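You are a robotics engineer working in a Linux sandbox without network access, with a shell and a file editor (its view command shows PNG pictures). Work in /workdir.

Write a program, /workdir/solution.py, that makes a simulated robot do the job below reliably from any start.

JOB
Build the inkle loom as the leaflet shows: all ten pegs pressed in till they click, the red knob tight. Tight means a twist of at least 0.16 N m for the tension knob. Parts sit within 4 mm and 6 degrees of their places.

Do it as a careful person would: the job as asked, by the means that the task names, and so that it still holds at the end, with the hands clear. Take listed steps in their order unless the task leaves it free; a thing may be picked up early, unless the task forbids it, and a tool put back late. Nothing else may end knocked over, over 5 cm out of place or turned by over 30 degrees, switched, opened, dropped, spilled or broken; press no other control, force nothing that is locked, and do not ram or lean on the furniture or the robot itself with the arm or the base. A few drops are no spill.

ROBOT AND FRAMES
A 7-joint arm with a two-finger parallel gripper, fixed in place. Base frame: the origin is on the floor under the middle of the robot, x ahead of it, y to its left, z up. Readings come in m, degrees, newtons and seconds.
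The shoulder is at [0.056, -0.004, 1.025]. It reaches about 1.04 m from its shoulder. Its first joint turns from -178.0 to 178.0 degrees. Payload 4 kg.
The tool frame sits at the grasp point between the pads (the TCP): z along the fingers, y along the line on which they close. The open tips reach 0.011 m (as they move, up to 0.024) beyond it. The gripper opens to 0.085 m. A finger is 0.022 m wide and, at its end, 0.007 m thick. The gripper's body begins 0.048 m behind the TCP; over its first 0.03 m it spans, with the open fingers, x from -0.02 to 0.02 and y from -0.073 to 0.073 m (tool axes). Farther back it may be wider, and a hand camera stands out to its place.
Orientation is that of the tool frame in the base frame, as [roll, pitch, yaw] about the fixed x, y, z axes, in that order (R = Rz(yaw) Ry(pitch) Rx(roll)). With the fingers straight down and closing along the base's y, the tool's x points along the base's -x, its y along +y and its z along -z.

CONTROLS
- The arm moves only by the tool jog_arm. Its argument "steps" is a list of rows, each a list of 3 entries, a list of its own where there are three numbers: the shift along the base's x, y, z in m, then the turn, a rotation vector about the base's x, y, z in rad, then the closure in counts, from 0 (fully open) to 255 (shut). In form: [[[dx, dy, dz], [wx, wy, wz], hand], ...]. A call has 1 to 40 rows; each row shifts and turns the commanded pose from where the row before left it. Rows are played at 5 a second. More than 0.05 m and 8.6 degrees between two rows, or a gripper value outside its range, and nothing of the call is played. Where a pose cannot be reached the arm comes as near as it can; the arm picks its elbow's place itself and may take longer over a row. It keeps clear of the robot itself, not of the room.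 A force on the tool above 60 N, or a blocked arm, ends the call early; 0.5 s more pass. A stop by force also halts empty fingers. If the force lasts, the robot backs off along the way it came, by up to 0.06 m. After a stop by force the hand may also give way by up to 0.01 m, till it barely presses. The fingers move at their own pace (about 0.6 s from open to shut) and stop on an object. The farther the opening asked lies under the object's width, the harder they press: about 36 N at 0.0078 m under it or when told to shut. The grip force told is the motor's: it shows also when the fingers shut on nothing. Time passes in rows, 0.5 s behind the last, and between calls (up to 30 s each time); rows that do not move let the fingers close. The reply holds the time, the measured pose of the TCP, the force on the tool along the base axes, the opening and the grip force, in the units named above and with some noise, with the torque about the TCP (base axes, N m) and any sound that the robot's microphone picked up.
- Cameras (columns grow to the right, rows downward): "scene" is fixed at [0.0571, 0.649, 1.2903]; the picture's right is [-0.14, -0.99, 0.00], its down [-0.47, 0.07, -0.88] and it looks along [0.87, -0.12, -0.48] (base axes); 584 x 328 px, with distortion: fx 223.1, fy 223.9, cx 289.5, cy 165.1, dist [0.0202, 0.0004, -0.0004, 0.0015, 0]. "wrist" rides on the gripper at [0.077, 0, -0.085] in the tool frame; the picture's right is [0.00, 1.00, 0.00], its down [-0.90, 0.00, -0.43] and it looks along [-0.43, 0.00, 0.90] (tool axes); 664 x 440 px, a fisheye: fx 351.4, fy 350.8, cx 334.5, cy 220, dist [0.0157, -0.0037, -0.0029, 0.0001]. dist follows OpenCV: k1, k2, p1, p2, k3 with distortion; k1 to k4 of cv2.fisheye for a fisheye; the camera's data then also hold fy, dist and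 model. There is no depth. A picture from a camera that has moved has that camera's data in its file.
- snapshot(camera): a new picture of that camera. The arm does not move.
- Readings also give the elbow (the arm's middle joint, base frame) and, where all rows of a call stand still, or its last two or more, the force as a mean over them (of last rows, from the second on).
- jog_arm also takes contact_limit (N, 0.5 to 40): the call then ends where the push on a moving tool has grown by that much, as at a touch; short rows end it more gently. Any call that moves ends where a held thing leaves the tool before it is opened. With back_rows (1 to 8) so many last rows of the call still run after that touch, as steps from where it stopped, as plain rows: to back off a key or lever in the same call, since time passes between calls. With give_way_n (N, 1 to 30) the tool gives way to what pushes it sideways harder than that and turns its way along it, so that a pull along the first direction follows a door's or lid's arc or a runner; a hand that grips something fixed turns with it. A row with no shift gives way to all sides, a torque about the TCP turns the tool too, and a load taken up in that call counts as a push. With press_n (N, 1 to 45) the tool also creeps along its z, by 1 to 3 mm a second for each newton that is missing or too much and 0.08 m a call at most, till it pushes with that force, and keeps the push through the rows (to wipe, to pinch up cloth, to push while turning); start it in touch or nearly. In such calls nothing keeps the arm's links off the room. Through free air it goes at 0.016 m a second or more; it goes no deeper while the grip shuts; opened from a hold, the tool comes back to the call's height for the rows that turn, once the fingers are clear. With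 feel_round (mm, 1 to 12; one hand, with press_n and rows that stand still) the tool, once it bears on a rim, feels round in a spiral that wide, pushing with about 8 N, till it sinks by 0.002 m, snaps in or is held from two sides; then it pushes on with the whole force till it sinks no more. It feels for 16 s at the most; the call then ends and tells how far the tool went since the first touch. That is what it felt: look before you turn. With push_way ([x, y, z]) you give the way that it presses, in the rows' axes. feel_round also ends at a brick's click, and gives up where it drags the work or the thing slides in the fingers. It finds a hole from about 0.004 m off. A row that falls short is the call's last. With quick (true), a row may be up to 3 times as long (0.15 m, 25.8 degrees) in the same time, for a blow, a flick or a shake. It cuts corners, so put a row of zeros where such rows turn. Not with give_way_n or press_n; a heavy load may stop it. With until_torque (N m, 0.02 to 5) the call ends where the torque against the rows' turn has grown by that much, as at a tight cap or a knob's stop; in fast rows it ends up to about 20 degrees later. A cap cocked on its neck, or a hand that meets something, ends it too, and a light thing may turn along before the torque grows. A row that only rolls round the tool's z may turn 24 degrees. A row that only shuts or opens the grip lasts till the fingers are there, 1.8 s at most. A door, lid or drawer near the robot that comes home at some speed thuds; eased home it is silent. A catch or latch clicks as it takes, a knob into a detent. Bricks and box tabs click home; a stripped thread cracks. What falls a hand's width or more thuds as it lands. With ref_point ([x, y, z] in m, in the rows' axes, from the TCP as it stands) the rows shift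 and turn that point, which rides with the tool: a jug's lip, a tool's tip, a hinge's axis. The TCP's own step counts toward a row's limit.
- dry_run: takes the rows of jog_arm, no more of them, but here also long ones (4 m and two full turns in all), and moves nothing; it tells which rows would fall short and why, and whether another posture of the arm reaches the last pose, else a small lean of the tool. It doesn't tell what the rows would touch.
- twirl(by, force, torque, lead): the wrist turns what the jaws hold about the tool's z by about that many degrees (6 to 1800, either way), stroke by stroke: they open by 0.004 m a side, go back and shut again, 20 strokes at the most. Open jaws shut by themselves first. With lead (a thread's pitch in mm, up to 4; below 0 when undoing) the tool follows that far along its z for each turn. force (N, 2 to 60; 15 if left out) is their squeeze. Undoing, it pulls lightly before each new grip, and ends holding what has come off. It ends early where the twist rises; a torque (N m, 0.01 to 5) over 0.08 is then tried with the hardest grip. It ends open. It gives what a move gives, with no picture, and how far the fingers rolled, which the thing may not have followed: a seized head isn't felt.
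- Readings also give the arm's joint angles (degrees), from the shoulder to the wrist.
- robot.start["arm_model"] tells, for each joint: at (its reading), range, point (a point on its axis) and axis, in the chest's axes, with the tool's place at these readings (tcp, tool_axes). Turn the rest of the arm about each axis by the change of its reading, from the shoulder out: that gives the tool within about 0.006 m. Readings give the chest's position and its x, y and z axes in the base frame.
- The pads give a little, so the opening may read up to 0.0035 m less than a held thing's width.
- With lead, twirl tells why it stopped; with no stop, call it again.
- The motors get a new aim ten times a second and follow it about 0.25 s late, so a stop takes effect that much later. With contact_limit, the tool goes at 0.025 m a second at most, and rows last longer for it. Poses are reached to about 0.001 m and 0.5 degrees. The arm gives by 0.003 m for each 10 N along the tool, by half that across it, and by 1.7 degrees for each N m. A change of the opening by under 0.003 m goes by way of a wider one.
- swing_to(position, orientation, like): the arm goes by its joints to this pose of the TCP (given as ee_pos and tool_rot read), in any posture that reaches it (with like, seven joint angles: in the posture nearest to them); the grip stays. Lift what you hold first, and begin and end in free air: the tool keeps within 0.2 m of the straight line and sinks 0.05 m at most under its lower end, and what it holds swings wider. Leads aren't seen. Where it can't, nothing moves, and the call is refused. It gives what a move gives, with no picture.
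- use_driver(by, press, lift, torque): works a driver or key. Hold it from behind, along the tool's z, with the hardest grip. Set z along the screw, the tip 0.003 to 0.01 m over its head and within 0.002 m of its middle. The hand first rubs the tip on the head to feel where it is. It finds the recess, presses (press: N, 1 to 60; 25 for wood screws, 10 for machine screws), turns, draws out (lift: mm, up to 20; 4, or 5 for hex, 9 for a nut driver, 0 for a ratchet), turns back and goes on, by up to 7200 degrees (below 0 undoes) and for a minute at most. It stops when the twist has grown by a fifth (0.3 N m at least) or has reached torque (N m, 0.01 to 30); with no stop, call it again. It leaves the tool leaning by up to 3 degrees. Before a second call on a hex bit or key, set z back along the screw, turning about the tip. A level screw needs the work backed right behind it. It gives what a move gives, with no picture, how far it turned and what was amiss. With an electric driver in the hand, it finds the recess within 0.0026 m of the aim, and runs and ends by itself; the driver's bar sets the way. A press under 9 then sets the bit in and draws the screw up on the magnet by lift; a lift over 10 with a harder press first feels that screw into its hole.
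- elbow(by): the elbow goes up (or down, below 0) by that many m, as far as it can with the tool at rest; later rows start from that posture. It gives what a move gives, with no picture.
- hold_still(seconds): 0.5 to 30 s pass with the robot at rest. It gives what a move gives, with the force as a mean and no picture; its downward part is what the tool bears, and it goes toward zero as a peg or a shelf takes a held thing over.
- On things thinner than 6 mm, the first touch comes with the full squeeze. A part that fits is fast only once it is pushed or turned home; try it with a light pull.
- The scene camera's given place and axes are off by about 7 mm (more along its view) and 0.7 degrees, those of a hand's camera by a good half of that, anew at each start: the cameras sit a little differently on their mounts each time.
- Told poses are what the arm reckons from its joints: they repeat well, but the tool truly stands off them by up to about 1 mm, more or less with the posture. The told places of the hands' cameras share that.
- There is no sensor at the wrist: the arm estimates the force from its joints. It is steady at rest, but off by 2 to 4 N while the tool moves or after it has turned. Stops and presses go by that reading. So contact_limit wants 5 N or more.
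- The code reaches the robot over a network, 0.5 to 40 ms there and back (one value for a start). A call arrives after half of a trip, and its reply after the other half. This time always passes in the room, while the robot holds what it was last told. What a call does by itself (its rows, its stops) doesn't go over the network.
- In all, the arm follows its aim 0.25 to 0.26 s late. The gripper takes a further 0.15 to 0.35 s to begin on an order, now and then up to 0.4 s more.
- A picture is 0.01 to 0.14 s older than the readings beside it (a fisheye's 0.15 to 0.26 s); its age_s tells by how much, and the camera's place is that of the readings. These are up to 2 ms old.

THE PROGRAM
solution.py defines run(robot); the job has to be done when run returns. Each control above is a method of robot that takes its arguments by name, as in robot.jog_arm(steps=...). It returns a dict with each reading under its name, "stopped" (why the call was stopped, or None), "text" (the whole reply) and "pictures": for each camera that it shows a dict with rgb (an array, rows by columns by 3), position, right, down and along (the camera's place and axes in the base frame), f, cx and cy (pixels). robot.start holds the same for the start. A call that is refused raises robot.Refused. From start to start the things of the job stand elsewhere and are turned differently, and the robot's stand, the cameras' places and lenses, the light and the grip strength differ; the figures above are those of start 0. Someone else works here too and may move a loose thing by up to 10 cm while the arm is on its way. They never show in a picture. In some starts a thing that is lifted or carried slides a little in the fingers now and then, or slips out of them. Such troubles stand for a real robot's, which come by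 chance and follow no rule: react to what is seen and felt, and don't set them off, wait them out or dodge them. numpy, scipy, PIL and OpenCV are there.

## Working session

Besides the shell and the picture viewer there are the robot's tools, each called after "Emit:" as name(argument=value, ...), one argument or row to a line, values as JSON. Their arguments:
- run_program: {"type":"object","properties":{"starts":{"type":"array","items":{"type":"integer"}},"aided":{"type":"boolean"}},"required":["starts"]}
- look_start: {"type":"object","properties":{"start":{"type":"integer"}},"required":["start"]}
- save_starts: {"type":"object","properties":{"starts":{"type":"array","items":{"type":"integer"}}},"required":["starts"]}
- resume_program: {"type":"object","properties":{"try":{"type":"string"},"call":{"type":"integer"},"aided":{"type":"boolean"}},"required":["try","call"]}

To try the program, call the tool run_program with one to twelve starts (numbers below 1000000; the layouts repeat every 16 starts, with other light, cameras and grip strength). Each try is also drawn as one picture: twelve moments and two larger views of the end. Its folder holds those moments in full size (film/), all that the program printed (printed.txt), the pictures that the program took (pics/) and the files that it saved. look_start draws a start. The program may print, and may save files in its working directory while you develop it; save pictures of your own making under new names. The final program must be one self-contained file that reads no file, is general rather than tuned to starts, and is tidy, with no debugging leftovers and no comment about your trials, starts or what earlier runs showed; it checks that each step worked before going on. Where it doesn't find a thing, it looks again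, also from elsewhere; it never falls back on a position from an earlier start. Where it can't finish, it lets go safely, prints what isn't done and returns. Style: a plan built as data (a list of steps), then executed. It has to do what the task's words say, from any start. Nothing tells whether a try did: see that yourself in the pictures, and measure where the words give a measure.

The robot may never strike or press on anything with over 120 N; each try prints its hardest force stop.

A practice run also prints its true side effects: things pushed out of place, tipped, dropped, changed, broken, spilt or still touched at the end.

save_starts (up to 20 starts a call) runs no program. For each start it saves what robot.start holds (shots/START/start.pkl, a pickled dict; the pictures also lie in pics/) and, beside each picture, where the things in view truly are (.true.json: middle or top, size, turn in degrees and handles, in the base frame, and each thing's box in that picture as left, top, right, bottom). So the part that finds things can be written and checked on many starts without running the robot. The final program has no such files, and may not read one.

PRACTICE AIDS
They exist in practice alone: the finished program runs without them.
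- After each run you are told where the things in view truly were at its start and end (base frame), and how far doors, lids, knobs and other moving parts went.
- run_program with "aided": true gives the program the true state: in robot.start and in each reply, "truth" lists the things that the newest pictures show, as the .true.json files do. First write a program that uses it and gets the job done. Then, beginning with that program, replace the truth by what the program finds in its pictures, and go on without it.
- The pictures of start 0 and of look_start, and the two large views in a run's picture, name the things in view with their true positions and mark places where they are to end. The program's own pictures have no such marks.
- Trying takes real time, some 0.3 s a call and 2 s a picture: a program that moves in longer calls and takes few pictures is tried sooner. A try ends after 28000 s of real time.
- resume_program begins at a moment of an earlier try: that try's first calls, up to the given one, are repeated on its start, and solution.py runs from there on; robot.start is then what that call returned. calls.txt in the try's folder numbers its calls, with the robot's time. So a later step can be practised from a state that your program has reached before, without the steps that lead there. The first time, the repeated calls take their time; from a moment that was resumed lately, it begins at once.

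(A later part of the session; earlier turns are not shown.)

Emit:
run_program(
  starts=[81,82,84,85,86,87],
  aided=true,
)

```text
start 81: the program ran to its end; ended at 1047 s after 718 calls; force stops 0; side effects: none; picture: runs/035_start81/film.png
truly, at the start (base frame, m): short post middle [0.684, -0.009, 0.758], turned -45.0 degrees; tall post middle [0.801, -0.136, 0.758], turned -23.0 degrees; medium post middle [0.749, -0.046, 0.758], turned -45.0 degrees; tension block middle [0.417, 0.104, 0.762], turned 20.0 degrees; brass washer middle [0.498, 0.131, 0.76], turned -45.0 degrees; warp peg middle [0.223, 0.421, 0.763], turned -45.0 degrees; warp peg middle [0.253, 0.391, 0.763], turned -45.0 degrees; warp peg middle [0.282, 0.362, 0.763], turned -45.0 degrees; warp peg middle [0.312, 0.332, 0.763], turned -45.0 degrees; warp peg middle [0.342, 0.302, 0.763], turned -45.0 degrees; warp peg middle [0.315, 0.513, 0.763], turned -45.0 degrees; warp peg middle [0.345, 0.483, 0.763], turned -45.0 degrees; warp peg middle [0.374, 0.454, 0.763], turned -45.0 degrees; warp peg middle [0.404, 0.424, 0.763], turned -45.0 degrees; warp peg middle [0.434, 0.394, 0.763], turned -45.0 degrees; tension knob middle [0.525, 0.034, 0.759], turned 26.0 degrees
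truly, at the end (base frame, m): short post middle [0.517, 0.354, 0.816], turned -45.0 degrees; tall post middle [0.577, 0.294, 0.876], turned -45.0 degrees; medium post middle [0.709, 0.164, 0.836], turned -45.0 degrees; tension block middle [0.627, 0.206, 0.796], turned -45.0 degrees; warp peg middle [0.681, 0.136, 0.893], turned -45.0 degrees; warp peg middle [0.683, 0.137, 0.813], turned -45.0 degrees; warp peg middle [0.549, 0.265, 0.933], turned -44.0 degrees; warp peg middle [0.55, 0.267, 0.853], turned -45.0 degrees; warp peg middle [0.551, 0.267, 0.813], turned -45.0 degrees; warp peg middle [0.681, 0.136, 0.853], turned -45.0 degrees; warp peg middle [0.548, 0.265, 0.973], turned -45.0 degrees; warp peg middle [0.549, 0.266, 0.893], turned -44.0 degrees; warp peg middle [0.49, 0.327, 0.854], turned -45.0 degrees; warp peg middle [0.49, 0.327, 0.814], turned -45.0 degrees; tension knob middle [0.646, 0.228, 0.817], turned -118.0 degrees; loom base middle [0.6, 0.246, 0.784], turned -45.0 degrees
TROUBLE c94 p25 the fingers did not get round the knob
The loom is built.
END t 1046.8 calls 718 pics 127 cpu 75

start 82: the program ran to its end; ended at 174 s after 120 calls; force stops 0; side effects: none; picture: runs/035_start82/film.png
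truly, at the start (base frame, m): short post middle [0.633, -0.09, 0.758], turned -140.0 degrees; tall post middle [0.939, -0.14, 0.758], turned -56.0 degrees; medium post middle [0.747, -0.101, 0.758], turned -139.0 degrees; tension block middle [0.498, 0.122, 0.762], turned 45.0 degrees; brass washer middle [0.569, 0.06, 0.76], turned -45.0 degrees; warp peg middle [0.294, 0.35, 0.763], turned -45.0 degrees; warp peg middle [0.324, 0.321, 0.763], turned -45.0 degrees; warp peg middle [0.353, 0.291, 0.763], turned -45.0 degrees; warp peg middle [0.383, 0.261, 0.763], turned -45.0 degrees; warp peg middle [0.413, 0.232, 0.763], turned -45.0 degrees; warp peg middle [0.386, 0.442, 0.763], turned -45.0 degrees; warp peg middle [0.415, 0.413, 0.763], turned -45.0 degrees; warp peg middle [0.445, 0.383, 0.763], turned -45.0 degrees; warp peg middle [0.475, 0.353, 0.763], turned -45.0 degrees; warp peg middle [0.505, 0.323, 0.763], turned -45.0 degrees; tension knob middle [0.525, 0.018, 0.759], turned -154.0 degrees
truly, at the end (base frame, m): short post middle [0.633, -0.09, 0.758], turned -140.0 degrees; tall post middle [0.939, -0.14, 0.758], turned -56.0 degrees; medium post middle [0.747, -0.101, 0.758], turned -139.0 degrees; tension block middle [0.696, 0.133, 0.796], turned -44.0 degrees; brass washer middle [0.716, 0.156, 0.808], turned -59.0 degrees; warp peg middle [0.294, 0.35, 0.763], turned -45.0 degrees; warp peg middle [0.324, 0.321, 0.763], turned -45.0 degrees; warp peg middle [0.353, 0.291, 0.763], turned -45.0 degrees; warp peg middle [0.383, 0.261, 0.763], turned -45.0 degrees; warp peg middle [0.413, 0.232, 0.763], turned -45.0 degrees; warp peg middle [0.386, 0.442, 0.763], turned -45.0 degrees; warp peg middle [0.415, 0.413, 0.763], turned -45.0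 degrees; warp peg middle [0.445, 0.383, 0.763], turned -45.0 degrees; warp peg middle [0.475, 0.353, 0.763], turned -45.0 degrees; warp peg middle [0.505, 0.323, 0.763], turned -45.0 degrees; tension knob middle [0.715, 0.156, 0.825], turned 101.0 degrees
TROUBLE c115 p29 the arm did not get where it was sent
TROUBLE c116 p29 the arm did not get where it was sent
TROUBLE c117 p29 the arm did not get where it was sent
TROUBLE c118 p29 the arm did not get where it was sent
TROUBLE c119 p29 the arm did not get where it was sent
TROUBLE c120 p29 the arm did not get where it was sent
Not done: turn the knob tight; stand the short post in its mortise; stand the medium post in its mortise; stand the tall post in its mortise; press peg 1 into the short p
END t 173.8 calls 120 pics 29 cpu 32

start 84: the program ran to its end; ended at 2051 s after 1283 calls; force stops 0; side effects: none; picture: runs/035_start84/film.png
truly, at the start (base frame, m): short post middle [0.781, 0.03, 0.758], turned 120.0 degrees; tall post middle [0.899, -0.069, 0.758], turned -45.0 degrees; medium post middle [0.82, -0.046, 0.758], turned -45.0 degrees; tension block middle [0.461, 0.174, 0.762], turned -60.0 degrees; brass washer middle [0.569, 0.131, 0.76], turned -45.0 degrees; warp peg middle [0.294, 0.421, 0.763], turned -45.0 degrees; warp peg middle [0.323, 0.392, 0.763], turned -45.0 degrees; warp peg middle [0.353, 0.362, 0.763], turned -45.0 degrees; warp peg middle [0.383, 0.332, 0.763], turned -45.0 degrees; warp peg middle [0.412, 0.302, 0.763], turned -45.0 degrees; warp peg middle [0.386, 0.513, 0.763], turned -45.0 degrees; warp peg middle [0.415, 0.483, 0.763], turned -45.0 degrees; warp peg middle [0.445, 0.454, 0.763], turned -45.0 degrees; warp peg middle [0.475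, 0.424, 0.763], turned -45.0 degrees; warp peg middle [0.504, 0.394, 0.763], turned -45.0 degrees; tension knob middle [0.365, 0.214, 0.748], turned 90.0 degrees
truly, at the end (base frame, m): short post middle [0.589, 0.353, 0.816], turned -45.0 degrees; tall post middle [0.648, 0.292, 0.876], turned -45.0 degrees; medium post middle [0.779, 0.161, 0.836], turned -45.0 degrees; tension block middle [0.696, 0.205, 0.796], turned -46.0 degrees; warp peg middle [0.753, 0.135, 0.854], turned -45.0 degrees; warp peg middle [0.568, 0.202, 0.758], turned 75.0 degrees; warp peg middle [0.62, 0.264, 0.933], turned -45.0 degrees; warp peg middle [0.621, 0.266, 0.853], turned -45.0 degrees; warp peg middle [0.622, 0.266, 0.813], turned -45.0 degrees; warp peg middle [0.753, 0.135, 0.814], turned -45.0 degrees; warp peg middle [0.62, 0.264, 0.973], turned -45.0 degrees; warp peg middle [0.62, 0.265, 0.893], turned -45.0 degrees; warp peg middle [0.561, 0.326, 0.854], turned -45.0 degrees; warp peg middle [0.561, 0.326, 0.814], turned -45.0 degrees; tension knob middle [0.717, 0.226, 0.817], turned -4.0 degrees; loom base middle [0.671, 0.244, 0.784], turned -45.0 degrees
TROUBLE c555 p103 a move was cut short (stopped in row 17: the held thing left the tool; the commanded pose is now the measured one)
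TROUBLE c625 p119 there is no way to go on from here
TROUBLE c696 p132 the fingers did not get round the peg
TROUBLE c757 p144 the fingers did not get round the peg
TROUBLE c871 p165 the fingers did not get round the peg
TROUBLE c991 p188 the peg cannot be taken the right way round
TROUBLE c1030 p196 the fingers did not get round the peg
TROUBLE c1155 p221 the peg cannot be taken the right way round
TROUBLE c1280 p246 the peg cannot be taken the right way round
Not done: press peg 3 into the medium post; take the hand clear
END t 2050.7 calls 1283 pics 247 cpu 196

start 85: the program ran to its end; ended at 1201 s after 775 calls; force stops 0; side effects: none; picture: runs/035_start85/film.png
truly, at the start (base frame, m): short post middle [0.637, 0.025, 0.758], turned 114.0 degrees; tall post middle [0.862, -0.104, 0.758], turned 99.0 degrees; medium post middle [0.784, -0.01, 0.758], turned -45.0 degrees; tension block middle [0.458, 0.227, 0.762], turned 33.0 degrees; brass washer middle [0.534, 0.166, 0.76], turned -45.0 degrees; warp peg middle [0.258, 0.457, 0.763], turned -45.0 degrees; warp peg middle [0.288, 0.427, 0.763], turned -45.0 degrees; warp peg middle [0.318, 0.397, 0.763], turned -45.0 degrees; warp peg middle [0.347, 0.367, 0.763], turned -45.0 degrees; warp peg middle [0.377, 0.338, 0.763], turned -45.0 degrees; warp peg middle [0.35, 0.548, 0.763], turned -45.0 degrees; warp peg middle [0.38, 0.519, 0.763], turned -45.0 degrees; warp peg middle [0.41, 0.489, 0.763], turned -45.0 degrees; warp peg middle [0.439, 0.459, 0.763], turned -45.0 degrees; warp peg middle [0.469, 0.43, 0.763], turned -45.0 degrees; tension knob middle [0.535, 0.044, 0.748], turned -8.0 degrees
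truly, at the end (base frame, m): short post middle [0.552, 0.389, 0.816], turned -45.0 degrees; tall post middle [0.611, 0.327, 0.876], turned -45.0 degrees; medium post middle [0.741, 0.196, 0.836], turned -45.0 degrees; tension block middle [0.658, 0.239, 0.796], turned -45.0 degrees; warp peg middle [0.714, 0.169, 0.894], turned -45.0 degrees; warp peg middle [0.715, 0.17, 0.813], turned -45.0 degrees; warp peg middle [0.583, 0.3, 0.934], turned -46.0 degrees; warp peg middle [0.584, 0.301, 0.854], turned -45.0 degrees; warp peg middle [0.585, 0.301, 0.814], turned -45.0 degrees; warp peg middle [0.714, 0.169, 0.853], turned -46.0 degrees; warp peg middle [0.582, 0.299, 0.974], turned -45.0 degrees; warp peg middle [0.583, 0.3, 0.894], turned -45.0 degrees; warp peg middle [0.524, 0.361, 0.854], turned -45.0 degrees; warp peg middle [0.525, 0.362, 0.814], turned -45.0 degrees; tension knob middle [0.679, 0.261, 0.817], turned -115.0 degrees; loom base middle [0.634, 0.279, 0.784], turned -45.0 degrees
TROUBLE c52 p16 the block has shifted in the fingers
TROUBLE c58 p18 the block has shifted in the fingers
TROUBLE c442 p88 the peg has shifted in the fingers
TROUBLE c675 p124 the peg has shifted in the fingers
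TROUBLE c702 p130 the peg has shifted in the fingers
TROUBLE c708 p132 the peg has shifted in the fingers
TROUBLE c728 p136 the peg has shifted in the fingers
The loom is built.
END t 1200.7 calls 775 pics 144 cpu 76

start 86: the program ran to its end; ended at 486 s after 412 calls; force stops 0; side effects: none; picture: runs/035_start86/film.png
truly, at the start (base frame, m): short post middle [0.813, -0.046, 0.758], turned -135.0 degrees; tall post middle [0.93, -0.184, 0.758], turned -9.0 degrees; medium post middle [0.929, 0.05, 0.758], turned 65.0 degrees; tension block middle [0.638, 0.016, 0.762], turned -50.0 degrees; brass washer middle [0.605, 0.096, 0.76], turned -45.0 degrees; warp peg middle [0.329, 0.386, 0.763], turned -45.0 degrees; warp peg middle [0.359, 0.356, 0.763], turned -45.0 degrees; warp peg middle [0.388, 0.326, 0.763], turned -45.0 degrees; warp peg middle [0.418, 0.297, 0.763], turned -45.0 degrees; warp peg middle [0.448, 0.267, 0.763], turned -45.0 degrees; warp peg middle [0.421, 0.478, 0.763], turned -45.0 degrees; warp peg middle [0.451, 0.448, 0.763], turned -45.0 degrees; warp peg middle [0.48, 0.418, 0.763], turned -45.0 degrees; warp peg middle [0.51, 0.389, 0.763], turned -45.0 degrees; warp peg middle [0.54, 0.359, 0.763], turned -45.0 degrees; tension knob middle [0.75, 0.029, 0.759], turned 106.0 degrees
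truly, at the end (base frame, m): short post middle [0.814, -0.046, 0.758], turned -135.0 degrees; tall post middle [0.931, -0.184, 0.757], turned -9.0 degrees; medium post middle [0.929, 0.05, 0.758], turned 65.0 degrees; tension block middle [0.736, 0.167, 0.796], turned -45.0 degrees; warp peg middle [0.33, 0.386, 0.763], turned -45.0 degrees; warp peg middle [0.359, 0.356, 0.763], turned -45.0 degrees; warp peg middle [0.389, 0.326, 0.763], turned -45.0 degrees; warp peg middle [0.419, 0.297, 0.763], turned -45.0 degrees; warp peg middle [0.448, 0.267, 0.763], turned -45.0 degrees; warp peg middle [0.421, 0.478, 0.763], turned -45.0 degrees; warp peg middle [0.451, 0.448, 0.763], turned -45.0 degrees; warp peg middle [0.481, 0.418, 0.763], turned -45.0 degrees; warp peg middle [0.511, 0.389, 0.763], turned -45.0 degrees; warp peg middle [0.54, 0.359, 0.763], turned -45.0 degrees; tension knob middle [0.753, 0.193, 0.817], turned -9.0 degrees; loom base middle [0.707, 0.21, 0.784], turned -45.0 degrees
TROUBLE c261 p52 the block does not sit in its place
TROUBLE c298 p61 the block does not sit in its place
TROUBLE c335 p70 the block does not sit in its place
TROUBLE c372 p79 the block does not sit in its place
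TROUBLE c409 p88 the block does not sit in its place
Not done: turn the knob tight; stand the short post in its mortise; stand the medium post in its mortise; stand the tall post in its mortise; press peg 1 into the short p
END t 486.1 calls 412 pics 89 cpu 35

start 87: the program ran to its end; ended at 205 s after 154 calls; force stops 0; side effects: none; picture: runs/035_start87/film.png
truly, at the start (base frame, m): short post middle [0.719, 0.026, 0.758], turned -45.0 degrees; tall post middle [0.864, -0.034, 0.758], turned -45.0 degrees; medium post middle [0.784, -0.01, 0.758], turned -45.0 degrees; tension block middle [0.442, 0.237, 0.762], turned 73.0 degrees; brass washer middle [0.534, 0.166, 0.76], turned -45.0 degrees; warp peg middle [0.258, 0.457, 0.763], turned -45.0 degrees; warp peg middle [0.288, 0.427, 0.763], turned -45.0 degrees; warp peg middle [0.318, 0.397, 0.763], turned -45.0 degrees; warp peg middle [0.347, 0.367, 0.763], turned -45.0 degrees; warp peg middle [0.377, 0.338, 0.763], turned -45.0 degrees; warp peg middle [0.35, 0.548, 0.763], turned -45.0 degrees; warp peg middle [0.38, 0.519, 0.763], turned -45.0 degrees; warp peg middle [0.41, 0.489, 0.763], turned -45.0 degrees; warp peg middle [0.439, 0.459, 0.763], turned -45.0 degrees; warp peg middle [0.469, 0.43, 0.763], turned -45.0 degrees; tension knob middle [0.511, 0.084, 0.754], turned 110.0 degrees
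truly, at the end (base frame, m): short post middle [0.719, 0.026, 0.758], turned -45.0 degrees; tall post middle [0.864, -0.034, 0.758], turned -45.0 degrees; medium post middle [0.784, -0.01, 0.758], turned -45.0 degrees; tension block middle [0.658, 0.24, 0.796], turned -45.0 degrees; brass washer middle [0.532, 0.244, 0.752], turned -31.0 degrees; warp peg middle [0.258, 0.457, 0.763], turned -45.0 degrees; warp peg middle [0.288, 0.427, 0.763], turned -45.0 degrees; warp peg middle [0.318, 0.397, 0.763], turned -45.0 degrees; warp peg middle [0.347, 0.367, 0.763], turned -45.0 degrees; warp peg middle [0.377, 0.338, 0.763], turned -45.0 degrees; warp peg middle [0.35, 0.548, 0.763], turned -45.0 degrees; warp peg middle [0.38, 0.519, 0.763], turned -45.0 degrees; warp peg middle [0.41, 0.489, 0.763], turned -45.0 degrees; warp peg middle [0.439, 0.459, 0.763], turned -45.0 degrees; warp peg middle [0.469, 0.43, 0.763], turned -45.0 degrees; tension knob middle [0.511, 0.084, 0.754], turned 110.0 degrees
TROUBLE c76 p21 the washer has shifted in the fingers
TROUBLE c100 p26 the fingers did not get round the washer
TROUBLE c117 p30 the fingers did not get round the washer
TROUBLE c134 p34 the fingers did not get round the washer
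TROUBLE c151 p38 the fingers did not get round the washer
Not done: put the washer on the stud; start the knob on the stud; turn the knob tight; stand the short post in its mortise; stand the medium post in its mortise; stand th
END t 205.2 calls 154 pics 39 cpu 36
```

```bash
cd /workdir; echo == 82; grep -A32 'STEP 4' runs/035_start82/log.txt | cut -c1-330; echo; echo == 86; grep -B16 -m1 'TROUBLE' runs/035_start86/log.txt | cut -c1-200
```

```text
== 82
STEP 4 turn the knob tight call 106 t 145.0 cpu 30
    c107 t149.3  try_route<travel n16  [396.1 614.7 911.2] F [ 0.5  0.4 -0.4] w51.2 q [   1   67  -58   34 -129  -94  164]   
    pic 28 off [-0.2 -0.2  0.1] 0.16
  fit#533 refit base [28] sup 1.00 n592 moved [-1.1  0.2 -0.2] [-0.  0.  0.] at [349.4 595.7 785. ] yaw -44.89
  fit#534 check_seat knob [28] sup 0.83 n108 moved [-1.   0.2  0.3] [ 0.  -0.2 -0. ] err [-0.9  0.1 -0.2] yaw -44.9/101 tilt 0.2/0
    c110 t151.0  tighten_knob<attempt n2  [395.3 615.5 863.8] F [0.6 1.  0.8] w51.2 q [  -1   69  -58   40 -128  -88  161]   
    c111 t152.7  feel<tighten_knob n6 {'contact_limit': 9} [395.6 615.3 840.7] F [-0.1 -1.   0.1] w51.2 q [  -2   70  -58   42 -127  -85  160]   
    c112 t154.7  wind<tighten_knob n10 {'quick': np.True_} [395.3 615.5 841. ] F [-1.3 -0.  -0.4] w51.2 q [  -3   83  -98   42  -88 -101  175]   SHORT , approached as far as the arm can: row 2 (row 2: joint 7 at its end (1 is at the shoulder); short by 0.0 m and 11.0 degrees)
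joints allow a turn about the tool's z of: [350.0, 0.0]
chest position: [-
    pic 29 off [ 0.1 -0.2 -0.4] 139.20
  fit#536 refit base [29] sup 0.81 n615 moved [ 0.2 -0.  -0. ] [-0.  0. -0.] at [349.6 595.6 785.2] yaw -44.90
  fit#537 tighten_knob knob [29] sup 0.82 n111 moved [-0.9  0.1  0. ] [ 0. -0. -0.] err [-0.6 -0.1 -0.2] yaw -44.9/101 tilt 0.0/0
    c115 t156.2  tighten_knob<attempt n6  [395.5 615.5 841.2] F [-1.3 -0.  -0.3] w51.2 q [  -3   83  -98   42  -88 -101  175]   SHORT , approached as far as the arm can: row 1 (row 1: joint 7 at its end (1 is at the shoulder); short by 0.0 m and 8.0 degrees)
joints allow a turn about the tool's z of: [350.0, 0.0]
chest position: [-0
TROUBLE c115 p29 the arm did not get where it was sent
turn the knob tight: the arm did not get where it was sent
    c116 t160.8  change_posture<travel n18  [395.2 615.  920.3] F [-3.   1.  -1.1] w85.3 q [   0   75  -97   33  -92 -106   41]   
TROUBLE c116 p29 the arm did not get where it was sent
turn the knob tight: the arm did not get where it was sent
    c117 t165.2  change_posture<travel n18  [395.  616.  998.7] F [-9.8  6.3 -3.8] w85.3 q [   9   68  -92   12  -93 -112  -86]   
TROUBLE c117 p29 the arm did not get where it was sent
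turn the knob tight: the arm did not get where it was sent
    c118 t168.2  change_posture<travel n18  [ 394.1  613.7 1020. ] F [-11.3   5.9  -5.1] w85.3 q [  14   67  -97    1  -83 -113 -118]   SHORT , approached as far as the arm can: row 6 (row 6: joint 4 at its end (1 is at the shoulder); short by 0.006 m and 8.0 degrees)
joints allow a turn about the tool's z of: [50.0, -290.0]
chest position:
TROUBLE c118 p29 the arm did not get where it was sent
turn the knob tight: the arm did not get where it was sent
    c119 t172.3  try_route<change_posture n13  [ 261.6  398.  1023.1] F [-12.9   7.2  -3.9] w85.3 q [ -24   25  -55   90 -159  -75 -175]   
TROUBLE c119 p29 the arm did not get where it was sent
turn the knob tight: the arm did not get where it was sent
    c120 t173.8  try_route<change_posture n5  [ 263.3  397.7 1023.3] F [-12.8   7.4  -4.8] w85.3 q [   2   17  -15   92 -175  -71 -175]   SHORT , approached as far as the arm can: row 3 (row 3: joint 5, 7 at its end (1 is at the shoulder); short by 0.001 m and 7.0 degrees)

== 86
    c250 t354.6  grip<release n1  [395.1 660.8 835.9] F [0.  0.2 0.6] w51.2 q [11 53 -7 67  4 41  7]   
    c251 t355.7  release<tighten_knob n2  [385.9 638.7 900.9] F [0.  0.  0.7] w51.2 q [10 45 -7 70  3 46  7]   
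    pic 49 off [-0.4  0.2 -0.8] 0.13
  fit#588 refit base [49] sup 1.00 n505 moved [ 0.  -0.1  0.1] [ 0. -0.  0.] at [352.4 647.3 783.6] yaw -44.88
  fit#589 check_seat knob [49] sup 0.86 n100 moved [-0.6  0.1  0.6] [ 0.1 -0.2 -0. ] err [ 1.7 -0.  -0.7] yaw -44.9/-8 tilt 0.3/0
    pic 50 off [-0.3  0.2 -0.6] 0.09
  fit#591 refit base [50] sup 1.00 n506 moved [-0.  -0.   0.2] [ 0. -0. -0.] at [352.3 647.2 783.7] yaw -44.88
  fit#592 check_seat block [50] sup 0.48 n127 moved [ 1.9 -0.5  0. ] [ 0.1 -0.1  0. ] err [-2.  -0.3 -1.3] yaw -44.8/-45 tilt 0.1/0
    c256 t358.9  try_route<travel n5  [393.3 525.9 929. ] F [0.1 0.4 0.5] w85.1 q [-43  46 -56 115  -4  -8  31]   
    pic 51 off [0.1 0.  0.1] 0.40
  fit#594 refit base [51] sup 1.00 n579 moved [-0.8  1.3 -0.3] [-0.  0.  0.] at [351.5 648.5 783.2] yaw -44.83
  fit#595 check_seat block [51] sup 0.91 n218 moved [ 4.6  0.3 -1.8] [-0.8  0.7  0.6] err [ 0.2  1.8 -3.2] yaw -44.3/-45 tilt 1.0/0
    c259 t361.7  try_route<travel n5  [301.7 581.6 928.2] F [-0.8  3.1  2.2] w85.1 q [ 24  34 -15 116 -69 -42  62]   
    pic 52 off [ 0.5 -0.2  0.1] 0.41
  fit#597 refit base [52] sup 0.91 n441 moved [ 0.3 -0.7  0.3] [-0.  -0.   0.1] at [351.9 647.8 783.8] yaw -44.75
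  fit#598 check_seat block [52] sup 0.82 n260 moved [ 4.6 -0.9  1.9] [-0.1 -0.7  0.8] err [0.5 0.  0.8] yaw -44.0/-45 tilt 0.8/0
TROUBLE c261 p52 the block does not sit in its place
```

```bash
cd /workdir; echo == 87; sed -n '/STEP 2/,/TROUBLE c100/p' runs/035_start87/log.txt | grep -vE '^ +(pic|\[)' | cut -c1-200 | head -70
```

```text
== 87
STEP 2 put the washer on the stud call 60 t 101.8 cpu 24
    c61 t104.7  try_route<travel n10  [219.3 477.4 855.9] F [ 0.  -0.4  1.8] w85.1 q [ 66  32  39 123  13  10 -24]   
    c64 t107.5  try_route<travel n5  [272.7 452.  856.1] F [-0.4 -0.3  1.1] w85.1 q [-27  35 -39 121  -5   9  18]   
  recognise#436 washer [18, 19] 1 of 1 cpu 0.5
    c67 t111.8  try_route<travel n4  [261.  495.3 851.1] F [-0.1 -1.1  0.7] w46.4 q [ 13  38 -10  91   7  52  -5]   
  fit#440 confirm washer [18, 19, 20] sup 0.98 n226 moved [ 0.   0.  -0.2] [ 0.1 -0.2  0. ] err [ 0.6  0.2 -0.6] yaw -0.0/-45 tilt 0.2/0
  fit#441 confirm washer [20] sup 0.97 n76 moved [ 0.   0.1 -0. ] [ 0. -0.  0.] err [ 0.7  0.3 -0.6] yaw -0.0/-45 tilt 0.0/0
    c70 t113.5  pick<pick n2  [260.8 495.5 802.5] F [0.9 0.4 1.6] w46.4 q [14 43 -9 93  8 45 -6]   
    c71 t115.2  feel<pick n6 {'contact_limit': 9} [260.2 495.5 779.4] F [-0.5 -0.8  1.2] w46.4 q [14 45 -8 94  9 42 -6]   
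    c72 t116.5  grip<pick n1  [260.1 495.3 780.1] F [-0.7 -0.6  0.3] w26.0 q [14 45 -8 94  9 42 -6]   
    c73 t117.5  pick<pick n2  [260.9 494.8 840.2] F [-0.2  0.5 -1.1] w26.0 q [13 39 -9 92  8 50 -6]   
    c74 t119.1  try_route<travel n5  [295.3 664.8 848.5] F [-0.3  0.8 -1.1] w26.0 q [ 19  61 -11  42  10  77   8]   
  fit#443 check_hold washer [21] sup 0.45 n56 moved [ 0.2  0.9 -0.3] [ 0.1 -0.2  0. ] err [-0.2  1.3  0.1] yaw 14.9/-31 tilt 0.3/1
TROUBLE c76 p21 the washer has shifted in the fingers
put the washer on the stud: the washer has shifted in the fingers
    c77 t121.8  try_route<travel n6  [ 239.6  613.  1055.5] F [ 0.8 -0.7  0.9] w26.0 q [ 18  24 -12  80   8  51  -6]   
  fit#445 refit base [22] sup 1.00 n504 moved [-1.4  1.9 -0.4] [-0.  -0.  -0.1] at [249.  646.8 783.7] yaw -45.09
    c80 t125.5  try_route<travel n7  [208.8 544.4 825.2] F [-0.9  0.8 -2.1] w26.0 q [ 20  44 -12  86  11  51   0]   
  fit#447 check_hold washer [23] sup 0.74 n57 moved [ 0.2  0.8 -0.5] [ 0.3 -0.9  0. ] err [-0.   0.6 -0. ] yaw 15.0/-31 tilt 0.9/1
    c83 t127.0  lay_down<recover n1  [209.6 545.3 787.8] F [-1.1  1.1 -1.8] w26.0 q [ 20  47 -11  87  11  48   0]   
    c84 t128.3  feel<lay_down n4 {'contact_limit': 9} [209.2 544.6 775.3] F [-0.1  0.2  1.1] w26.0 q [ 20  48 -11  87  11  46   0]   
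    c85 t129.5  grip<release n1  [209.1 544.5 775.3] F [-0.4 -0.2  1.1] w46.0 q [ 20  48 -11  87  11  46   0]   
    c86 t130.5  release<lay_down n2  [209.6 546.  846.3] F [-0.1 -1.8  0.3] w46.0 q [ 20  42 -12  84  10  55   1]   
    c87 t132.1  try_route<travel n4  [171.7 523.1 851.4] F [ 2.2 -1.3  2.2] w84.7 q [ 63  32  28 118  33  13 -43]   
    c90 t134.8  try_route<travel n5  [228.5 504.1 852. ] F [-0.2 -1.3  1.4] w84.7 q [-20  38 -42 116  13  11   0]   
  recognise#456 washer [24, 25] 1 of 1 cpu 0.4
    c93 t138.7  try_route<travel n4  [211.1 544.2 845.9] F [ 0.2 -1.6  0.4] w46.0 q [ 17  42 -16  85  12  54 -16]   
  fit#460 confirm washer [24, 25, 26] sup 0.95 n226 moved [-0.  -0.  -0.2] [ 0.3 -0.7  0. ] err [ 0.7 -0.5 -1. ] yaw -0.0/-30 tilt 0.8/0
  fit#461 confirm washer [26] sup 0.93 n76 moved [-0.  -0.1 -0. ] [ 0. -0.  0.] err [ 0.7 -0.6 -1. ] yaw -0.0/-30 tilt 0.0/0
    c96 t140.6  pick<pick n2  [209.9 543.8 796.6] F [ 1.3 -0.4  1.2] w46.0 q [ 18  46 -14  87  14  48 -18]   
    c97 t142.3  feel<pick n6 {'contact_limit': 9} [210.  543.6 774.7] F [-2.1 -1.3  1. ] w46.0 q [ 19  49 -13  88  14  46 -18]   
    c98 t143.9  grip<pick n1  [210.2 544.2 776.8] F [-0.7 -1.4  3.3] w0.0 q [ 19  48 -13  88  14  46 -18]   
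    c99 t145.7  grip<release n1  [210.  543.9 776.7] F [-0.4 -1.   0.5] w46.0 q [ 18  48 -14  88  14  46 -18]   
    c100 t146.8  release<pick n2  [210.2 543.6 845.3] F [ 0.7 -1.8 -1. ] w46.0 q [ 18  42 -15  85  12  54 -16]   
TROUBLE c100 p26 the fingers did not get round the washer
```

```bash
cd /workdir; sed -n '/TROUBLE c555/,/TROUBLE c757/p' runs/035_start84/log.txt | grep -vE '^ +(pic |c[0-9]+ .*try_route)|recognise#|refit' | grep -vE '^ +\[-?[23][0-9][0-9]\.[0-9] ' | sed 's/  */ /g' | cut -c1-170 | head -90
```

```text
TROUBLE c555 p103 a move was cut short (stopped in row 17: the held thing left the tool; the commanded pose is now the measured one)
press peg 1 into the medium post: a move was cut short (stopped in row 17: the held thing left the tool; the commanded pose is now the measured one)
 c556 t790.8 grip<release n1 [383.9 499. 912.7] F [ 0.9 -0.1 -0.4] w26.1 q [ 28 40 43 85 -42 61 -109] 
 c557 t791.9 release<recover n2 [384.2 482.7 981.9] F [1.3 1.6 0.7] w26.1 q [ 29 34 46 81 -37 69 -113] 
 [-391. -142.1 -22. ] err [0.3 0.7 0.1] yaw -44.4/-45 tilt 0.0/90
 [ 43.5 -249.8 -37.5] err [ 0.2 0.2 -0.4] yaw -131.5/50 tilt 0.0/90
 [ 43.4 -249.9 -38.4] err [ 0.1 0.1 -1.2] yaw -130.3/50 tilt 0.0/90
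 pick peg 2 tilt 15 w 0.014 cost 60
 fit#1186 confirm peg [110, 111, 112] sup 0.94 n415 moved [ 0. -0.2 0.4] [-0.8 -0. -0.1] err [ 0.2 -0.1 -0.8] yaw -130.4/50 tilt 0.8/90
 fit#1187 confirm peg [112] sup 0.93 n138 moved [ 0.4 -0.1 -0. ] [-0. -0. -0.1] err [ 0.5 -0.1 -0.8] yaw -130.5/50 tilt 0.0/90
 c585 t832.7 pick<pick n2 [323.9 396. 789. ] F [0. 1.6 0.7] w26.1 q [ 14 36 0 115 33 23 96] 
 c586 t834.4 feel<pick n6 {'contact_limit': 9} [329.4 396.2 767.6] F [-0.4 -0.2 -0.8] w26.1 q [ 15 39 1 115 34 20 94] 
 c587 t835.5 grip<pick n1 [329.4 396.1 768.7] F [ 0.2 0.1 -1.2] w14.8 q [ 15 39 1 115 34 20 94] 
 c588 t836.5 pick<pick n2 [329.1 395.8 828.7] F [ 1.2 -1.1 -1.6] w14.8 q [ 12 32 -3 113 28 30 101] 
 fit#1189 check_hold peg [113] sup 0.74 n68 moved [0.6 0.5 0.1] [ 1.1 -0. -0.1] err [1.1 0.7 1. ] yaw -105.2/77 tilt 1.2/90
 c592 t841.1 lay_down<lay_out_afresh n1 [245.8 537. 793.1] F [-0.3 -0.7 -1.8] w14.8 q [ 20 43 -12 99 34 33 109] 
 c593 t842.4 feel<lay_down n4 {'contact_limit': 9} [246.1 537.5 781.1] F [-0.4 0.4 0. ] w14.8 q [ 21 44 -11 99 34 32 108] 
 c594 t843.5 grip<release n1 [246.1 537.4 781.2] F [-0.5 0.3 -0. ] w25.5 q [ 21 44 -11 99 34 32 108] 
 c595 t844.4 release<lay_down n2 [230.6 528.8 849.3] F [ 0. -0.4 -0.4] w25.5 q [ 20 36 -14 99 30 39 112] 
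 [-44.1 -99.1 -27. ] err [ 0.9 1.3 -0.8] yaw -104.8/-105 tilt 0.0/90
 pick peg 2 tilt 25 w 0.014 cost 90
 fit#1224 confirm peg [114, 115, 116] sup 0.86 n413 moved [-0. -0.2 0.1] [-0.7 -0. 0.1] err [ 0.9 1.1 -0.6] yaw -104.7/-105 tilt 0.7/90
 fit#1225 confirm peg [116] sup 0.83 n137 moved [ 0.2 -0. 0. ] [-0. -0. 0.] err [ 1.1 1.1 -0.6] yaw -104.7/-105 tilt 0.0/90
 c605 t859.7 pick<pick n2 [232.6 533.4 799.7] F [0.4 1.3 0.9] w26.4 q [ 44 40 14 109 34 18 99] 
 c606 t861.4 feel<pick n6 {'contact_limit': 9} [241.1 537.7 779.6] F [-1.1 -1.3 0.5] w26.4 q [ 44 43 15 109 34 15 99] 
 c607 t862.5 grip<pick n1 [241.1 537.6 779.5] F [-0.9 -1.4 0.6] w14.5 q [ 44 43 15 109 34 15 99] 
 c608 t863.4 pick<pick n2 [241.1 537.8 840.9] F [-0.4 0.1 -0.2] w14.5 q [ 40 35 9 107 33 25 104] 
 fit#1227 check_hold peg [117] sup 0.80 n55 moved [0.5 0.3 0. ] [-0.5 -0. -0. ] err [ 1.2 0.2 -0.3] yaw -104.9/76 tilt 0.5/90
 c612 t865.6 lay_down<lay_out_afresh n1 [242.6 534.5 794.6] F [-0.1 -2.3 -2.1] w14.5 q [ 43 41 14 109 36 16 98] 
 c613 t867.0 feel<lay_down n4 {'contact_limit': 9} [242.5 534.8 782.8] F [0.1 0.4 1.1] w14.5 q [ 44 42 15 110 37 14 96] 
 c614 t868.4 grip<release n1 [242.5 534.9 782.8] F [0.7 0.6 1.5] w26.4 q [ 44 42 15 110 37 14 96] 
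 c615 t869.3 release<lay_down n2 [216.4 519.2 846. ] F [1. 1.3 1.5] w26.4 q [ 46 33 13 112 33 23 100] 
 [ -43. -101.9 -27.9] err [ 0.6 1.4 -0.7] yaw -104.3/75 tilt 0.0/90
 pick peg 2 tilt 25 w 0.014 cost 90
 c625 t906.0 swing_to swing<change_posture n0 {'like': [-15.319753705170251, 41.58098714012131, -98.32432274019042, 92.05049025146718, 66.14947197439537, 96.4761190180287
TROUBLE c625 p119 there is no way to go on from here
press peg 1 into the medium post: there is no way to go on from here
 pick peg 1 tilt 15 w 0.014 cost 0
 c636 t942.9 swing_to swing<change_posture n0 {'like': [115.00191130291228, 40.16124801058267, 100.6950677738843, 91.00724173044793, -46.87050746160991, 82.9725345009365,
 fit#1297 confirm peg [121, 122, 123] sup 0.87 n414 moved [-0.2 -0. -0.3] [-0.5 0. -0. ] err [0.7 0.7 0. ] yaw -44.8/-45 tilt 0.5/90
 fit#1298 confirm peg [123] sup 0.89 n138 moved [-0.2 -0.1 -0. ] [-0. -0. -0.2] err [0.5 0.6 0. ] yaw -45.0/-45 tilt 0.0/90
 c640 t946.5 pick<pick n2 [-89.4 616. 801.3] F [ 1. -0.4 0.1] w25.5 q [ 97 65 73 94 -74 61 -143] 
 c641 t948.2 feel<pick n6 {'contact_limit': 9} [-89.4 621.8 779.8] F [-0.1 1.1 2.7] w25.5 q [ 96 67 71 93 -76 59 -142] 
 c642 t949.4 grip<pick n1 [-89.4 621.8 779.8] F [-0.6 0.8 2.8] w14.5 q [ 96 67 71 93 -76 59 -142] 
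 c643 t950.4 pick<pick n2 [-89.9 622.7 840.5] F [ 0.4 -0. 1.5] w14.5 q [ 97 62 76 91 -70 64 -146] 
 fit#1300 check_hold peg [124] sup 0.85 n58 moved [0.1 0.8 0.4] [-0.4 0. 0. ] err [-0.2 1.1 -0.5] yaw -45.5/-45 tilt 2.1/88
 c647 t956.6 press_peg<attempt n2 [437.1 581.9 833.2] F [ 1. -0. 2.2] w14.5 q [ 30 64 64 67 -69 74 -106] 
 fit#1303 find_hole hole [125] sup 1.00 n24 moved [ 0.1 -1.1 -0. ] [-0. 0. 0.] 
 c650 t958.1 twist_in<press_peg n1 [439.6 601.7 832.8] F [-0.5 -0.4 1.3] w14.5 q [ 30 66 63 62 -68 76 -109] 
 c651 t960.2 twist_in<press_peg n8 [438.8 604. 833.3] F [-0.7 0.4 1.4] w14.5 q [ 29 66 63 61 -68 76 -110] 
 rel left [-1.6 11.1 0. ] lean 0.0 tilt 88 post [134.7 18.3 51.4] bel [0.4 0.8 0.5]
twist -13.9 [-0.7 0.4 1.4] 
 c652 t962.4 twist_in<press_peg n8 [438. 606.1 832.7] F [-3. -1.6 2.7] w14.5 q [ 29 66 62 61 -68 75 -110] 
 rel left [ 0.5 10. 0. ] lean 1.0 tilt 89 post [136.2 19.8 52.4] bel [ 0.3 0.9 -0.1]
twist -12.0 [-3. -1.6 2.7] 
 c653 t964.5 twist_in<press_peg n8 [438. 607.8 833.6] F [-2.6 0.2 2. ] w14.5 q [ 29 66 62 60 -67 75 -111] 
 rel left [0.5 8.6 0. ] lean 1.0 tilt 88 post [136.2 19.8 52.4] bel [ 0.4 1.1 -0.3]
twist -10.7 [-2.6 0.2 2. ] 
 c654 t966.6 twist_in<press_peg n8 [438.1 608.6 833. ] F [-1.9 1.6 2.5] w14.5 q [ 29 66 62 61 -67 75 -110] 
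 rel left [0.5 7.2 0. ] lean 1.0 tilt 89 post [136.2 19.8 52.4] bel [0.5 0.6 0.2]
twist -9.3 [-1.9 1.6 2.5] 
 c655 t968.8 twist_in<press_peg n8 [438.1 610.6 833.4] F [-2.3 -0.4 2.6] w14.5 q [ 29 66 62 60 -67 75 -111] 
 rel left [0.5 5.8 0. ] lean 1.0 tilt 89 post [136.2 19.8 52.4] bel [ 0.6 1. -0.4]
twist -7.5 [-2.3 -0.4 2.6] 
 c656 t970.9 twist_in<press_peg n8 [438.1 612.1 833.1] F [-4. -4. 2.7] w14.5 q [ 29 66 61 60 -67 74 -111] 
 rel left [1.2 4.7 0. ] lean 2.0 tilt 89 post [136.9 20.5 52.4] bel [0.6 1.3 0.3]
twist -5.0 [-3.9 -4. 2.7] 
 c657 t973.0 twist_in<press_peg n8 [438.3 614.8 832.9] F [-3. -2. 5.] w14.5 q [ 29 66 61 59 -66 75 -112] 
 rel left [1.3 1.9 0. ] lean 2.0 tilt 89 post [136.9 20.5 52.4] bel [0.6 1. 0.1]
twist -3.0 [-3. -2. 5.] 
 c658 t975.1 twist_in<press_peg n8 [438.1 615.7 833.4] F [-2.8 -0.3 2. ] w14.5 q [ 29 66 60 59 -66 74 -112] snap 
 rel left [0.6 0.1 0. ] lean 1.0 tilt 89 post [136.2 19.8 52.4] bel [0.7 0.6 0.6]
twist -2.6 [-2.8 -0.3 2. ] snap
 c659 t976.6 grip<release n1 [439.4 615.9 832.9] F [-0.8 -0.1 2.4] w26.4 q [ 28 66 60 58 -66 75 -112] 
 c660 t977.5 release<press_peg n2 [438.3 599.3 901.3] F [-0. 0.8 0.9] w26.4 q [ 29 60 63 58 -63 80 -113] 
STEP 16 press peg 2 into the medium post call 660 t 977.5 cpu 70
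 [ -42.7 -103.6 -26.9] err [ 0.3 0.4 -0.4] yaw -104.9/75 tilt 0.0/90
 pick peg 2 tilt 15 w 0.014 cost 60
 fit#1338 confirm peg [126, 127, 128] sup 0.92 n415 moved [ 0. -0. 0.1] [-0.8 0. 0. ] err [ 0.3 0.4 -0.3] yaw -104.9/75 tilt 0.8/90
 fit#1339 confirm peg [128] sup 0.83 n139 moved [0.2 0.1 0. ] [-0. 0. 0.1] err [ 0.4 0.5 -0.3] yaw -104.7/75 tilt 0.0/90
 c671 t1000.6 pick<pick n2 [239.9 534.5 799.9] F [-1.7 0.1 1.6] w25.5 q [ 35 41 9 101 9 28 129] 
 c672 t1002.5 feel<pick n6 {'contact_limit': 9} [244.8 537.5 778.9] F [0.2 0.2 0.2] w25.5 q [ 35 43 9 101 9 26 129] 
 c673 t1003.6 grip<pick n1 [244.8 537.5 779. ] F [0.2 0.5 0.2] w14.5 q [ 35 43 9 101 9 26 129] 
 c674 t1004.6 pick<pick n2 [244.2 537.5 839.4] F [ 0.8 1.8 -0.4] w14.5 q [ 35 37 9 98 9 34 131] 
 fit#1341 check_hold peg [129] sup 0.74 n64 moved [0.4 0.2 0.7] [1.7 0. 0. ] err [1.1 0.4 0.2] yaw -104.9/70 tilt 1.7/90
 c678 t1006.9 lay_down<lay_out_afresh n1 [245. 537.6 794.1] F [-0. 0.4 -2. ] w14.5 q [ 32 42 7 99 8 30 131] 
 c679 t1008.2 feel<lay_down n4 {'contact_limit': 9} [244.8 537.4 781.6] F [ 0.6 -0.9 1.5] w14.5 q [ 32 43 7 99 8 28 130] 
 c680 t1009.6 grip<release n1 [244.7 537.3 781.5] F [ 0.7 -1.1 2.1] w26.4 q [ 32 43 7 99 8 28 130] 
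 c681 t1010.6 release<lay_down n2 [230.7 528.7 850.6] F [-0.5 -0.6 1.1] w26.4 q [ 34 35 8 99 8 37 131] 
 [ -44. -102.8 -26.9] err [ 0.4 1.2 -0.4] yaw -104.5/76 tilt 0.0/90
```

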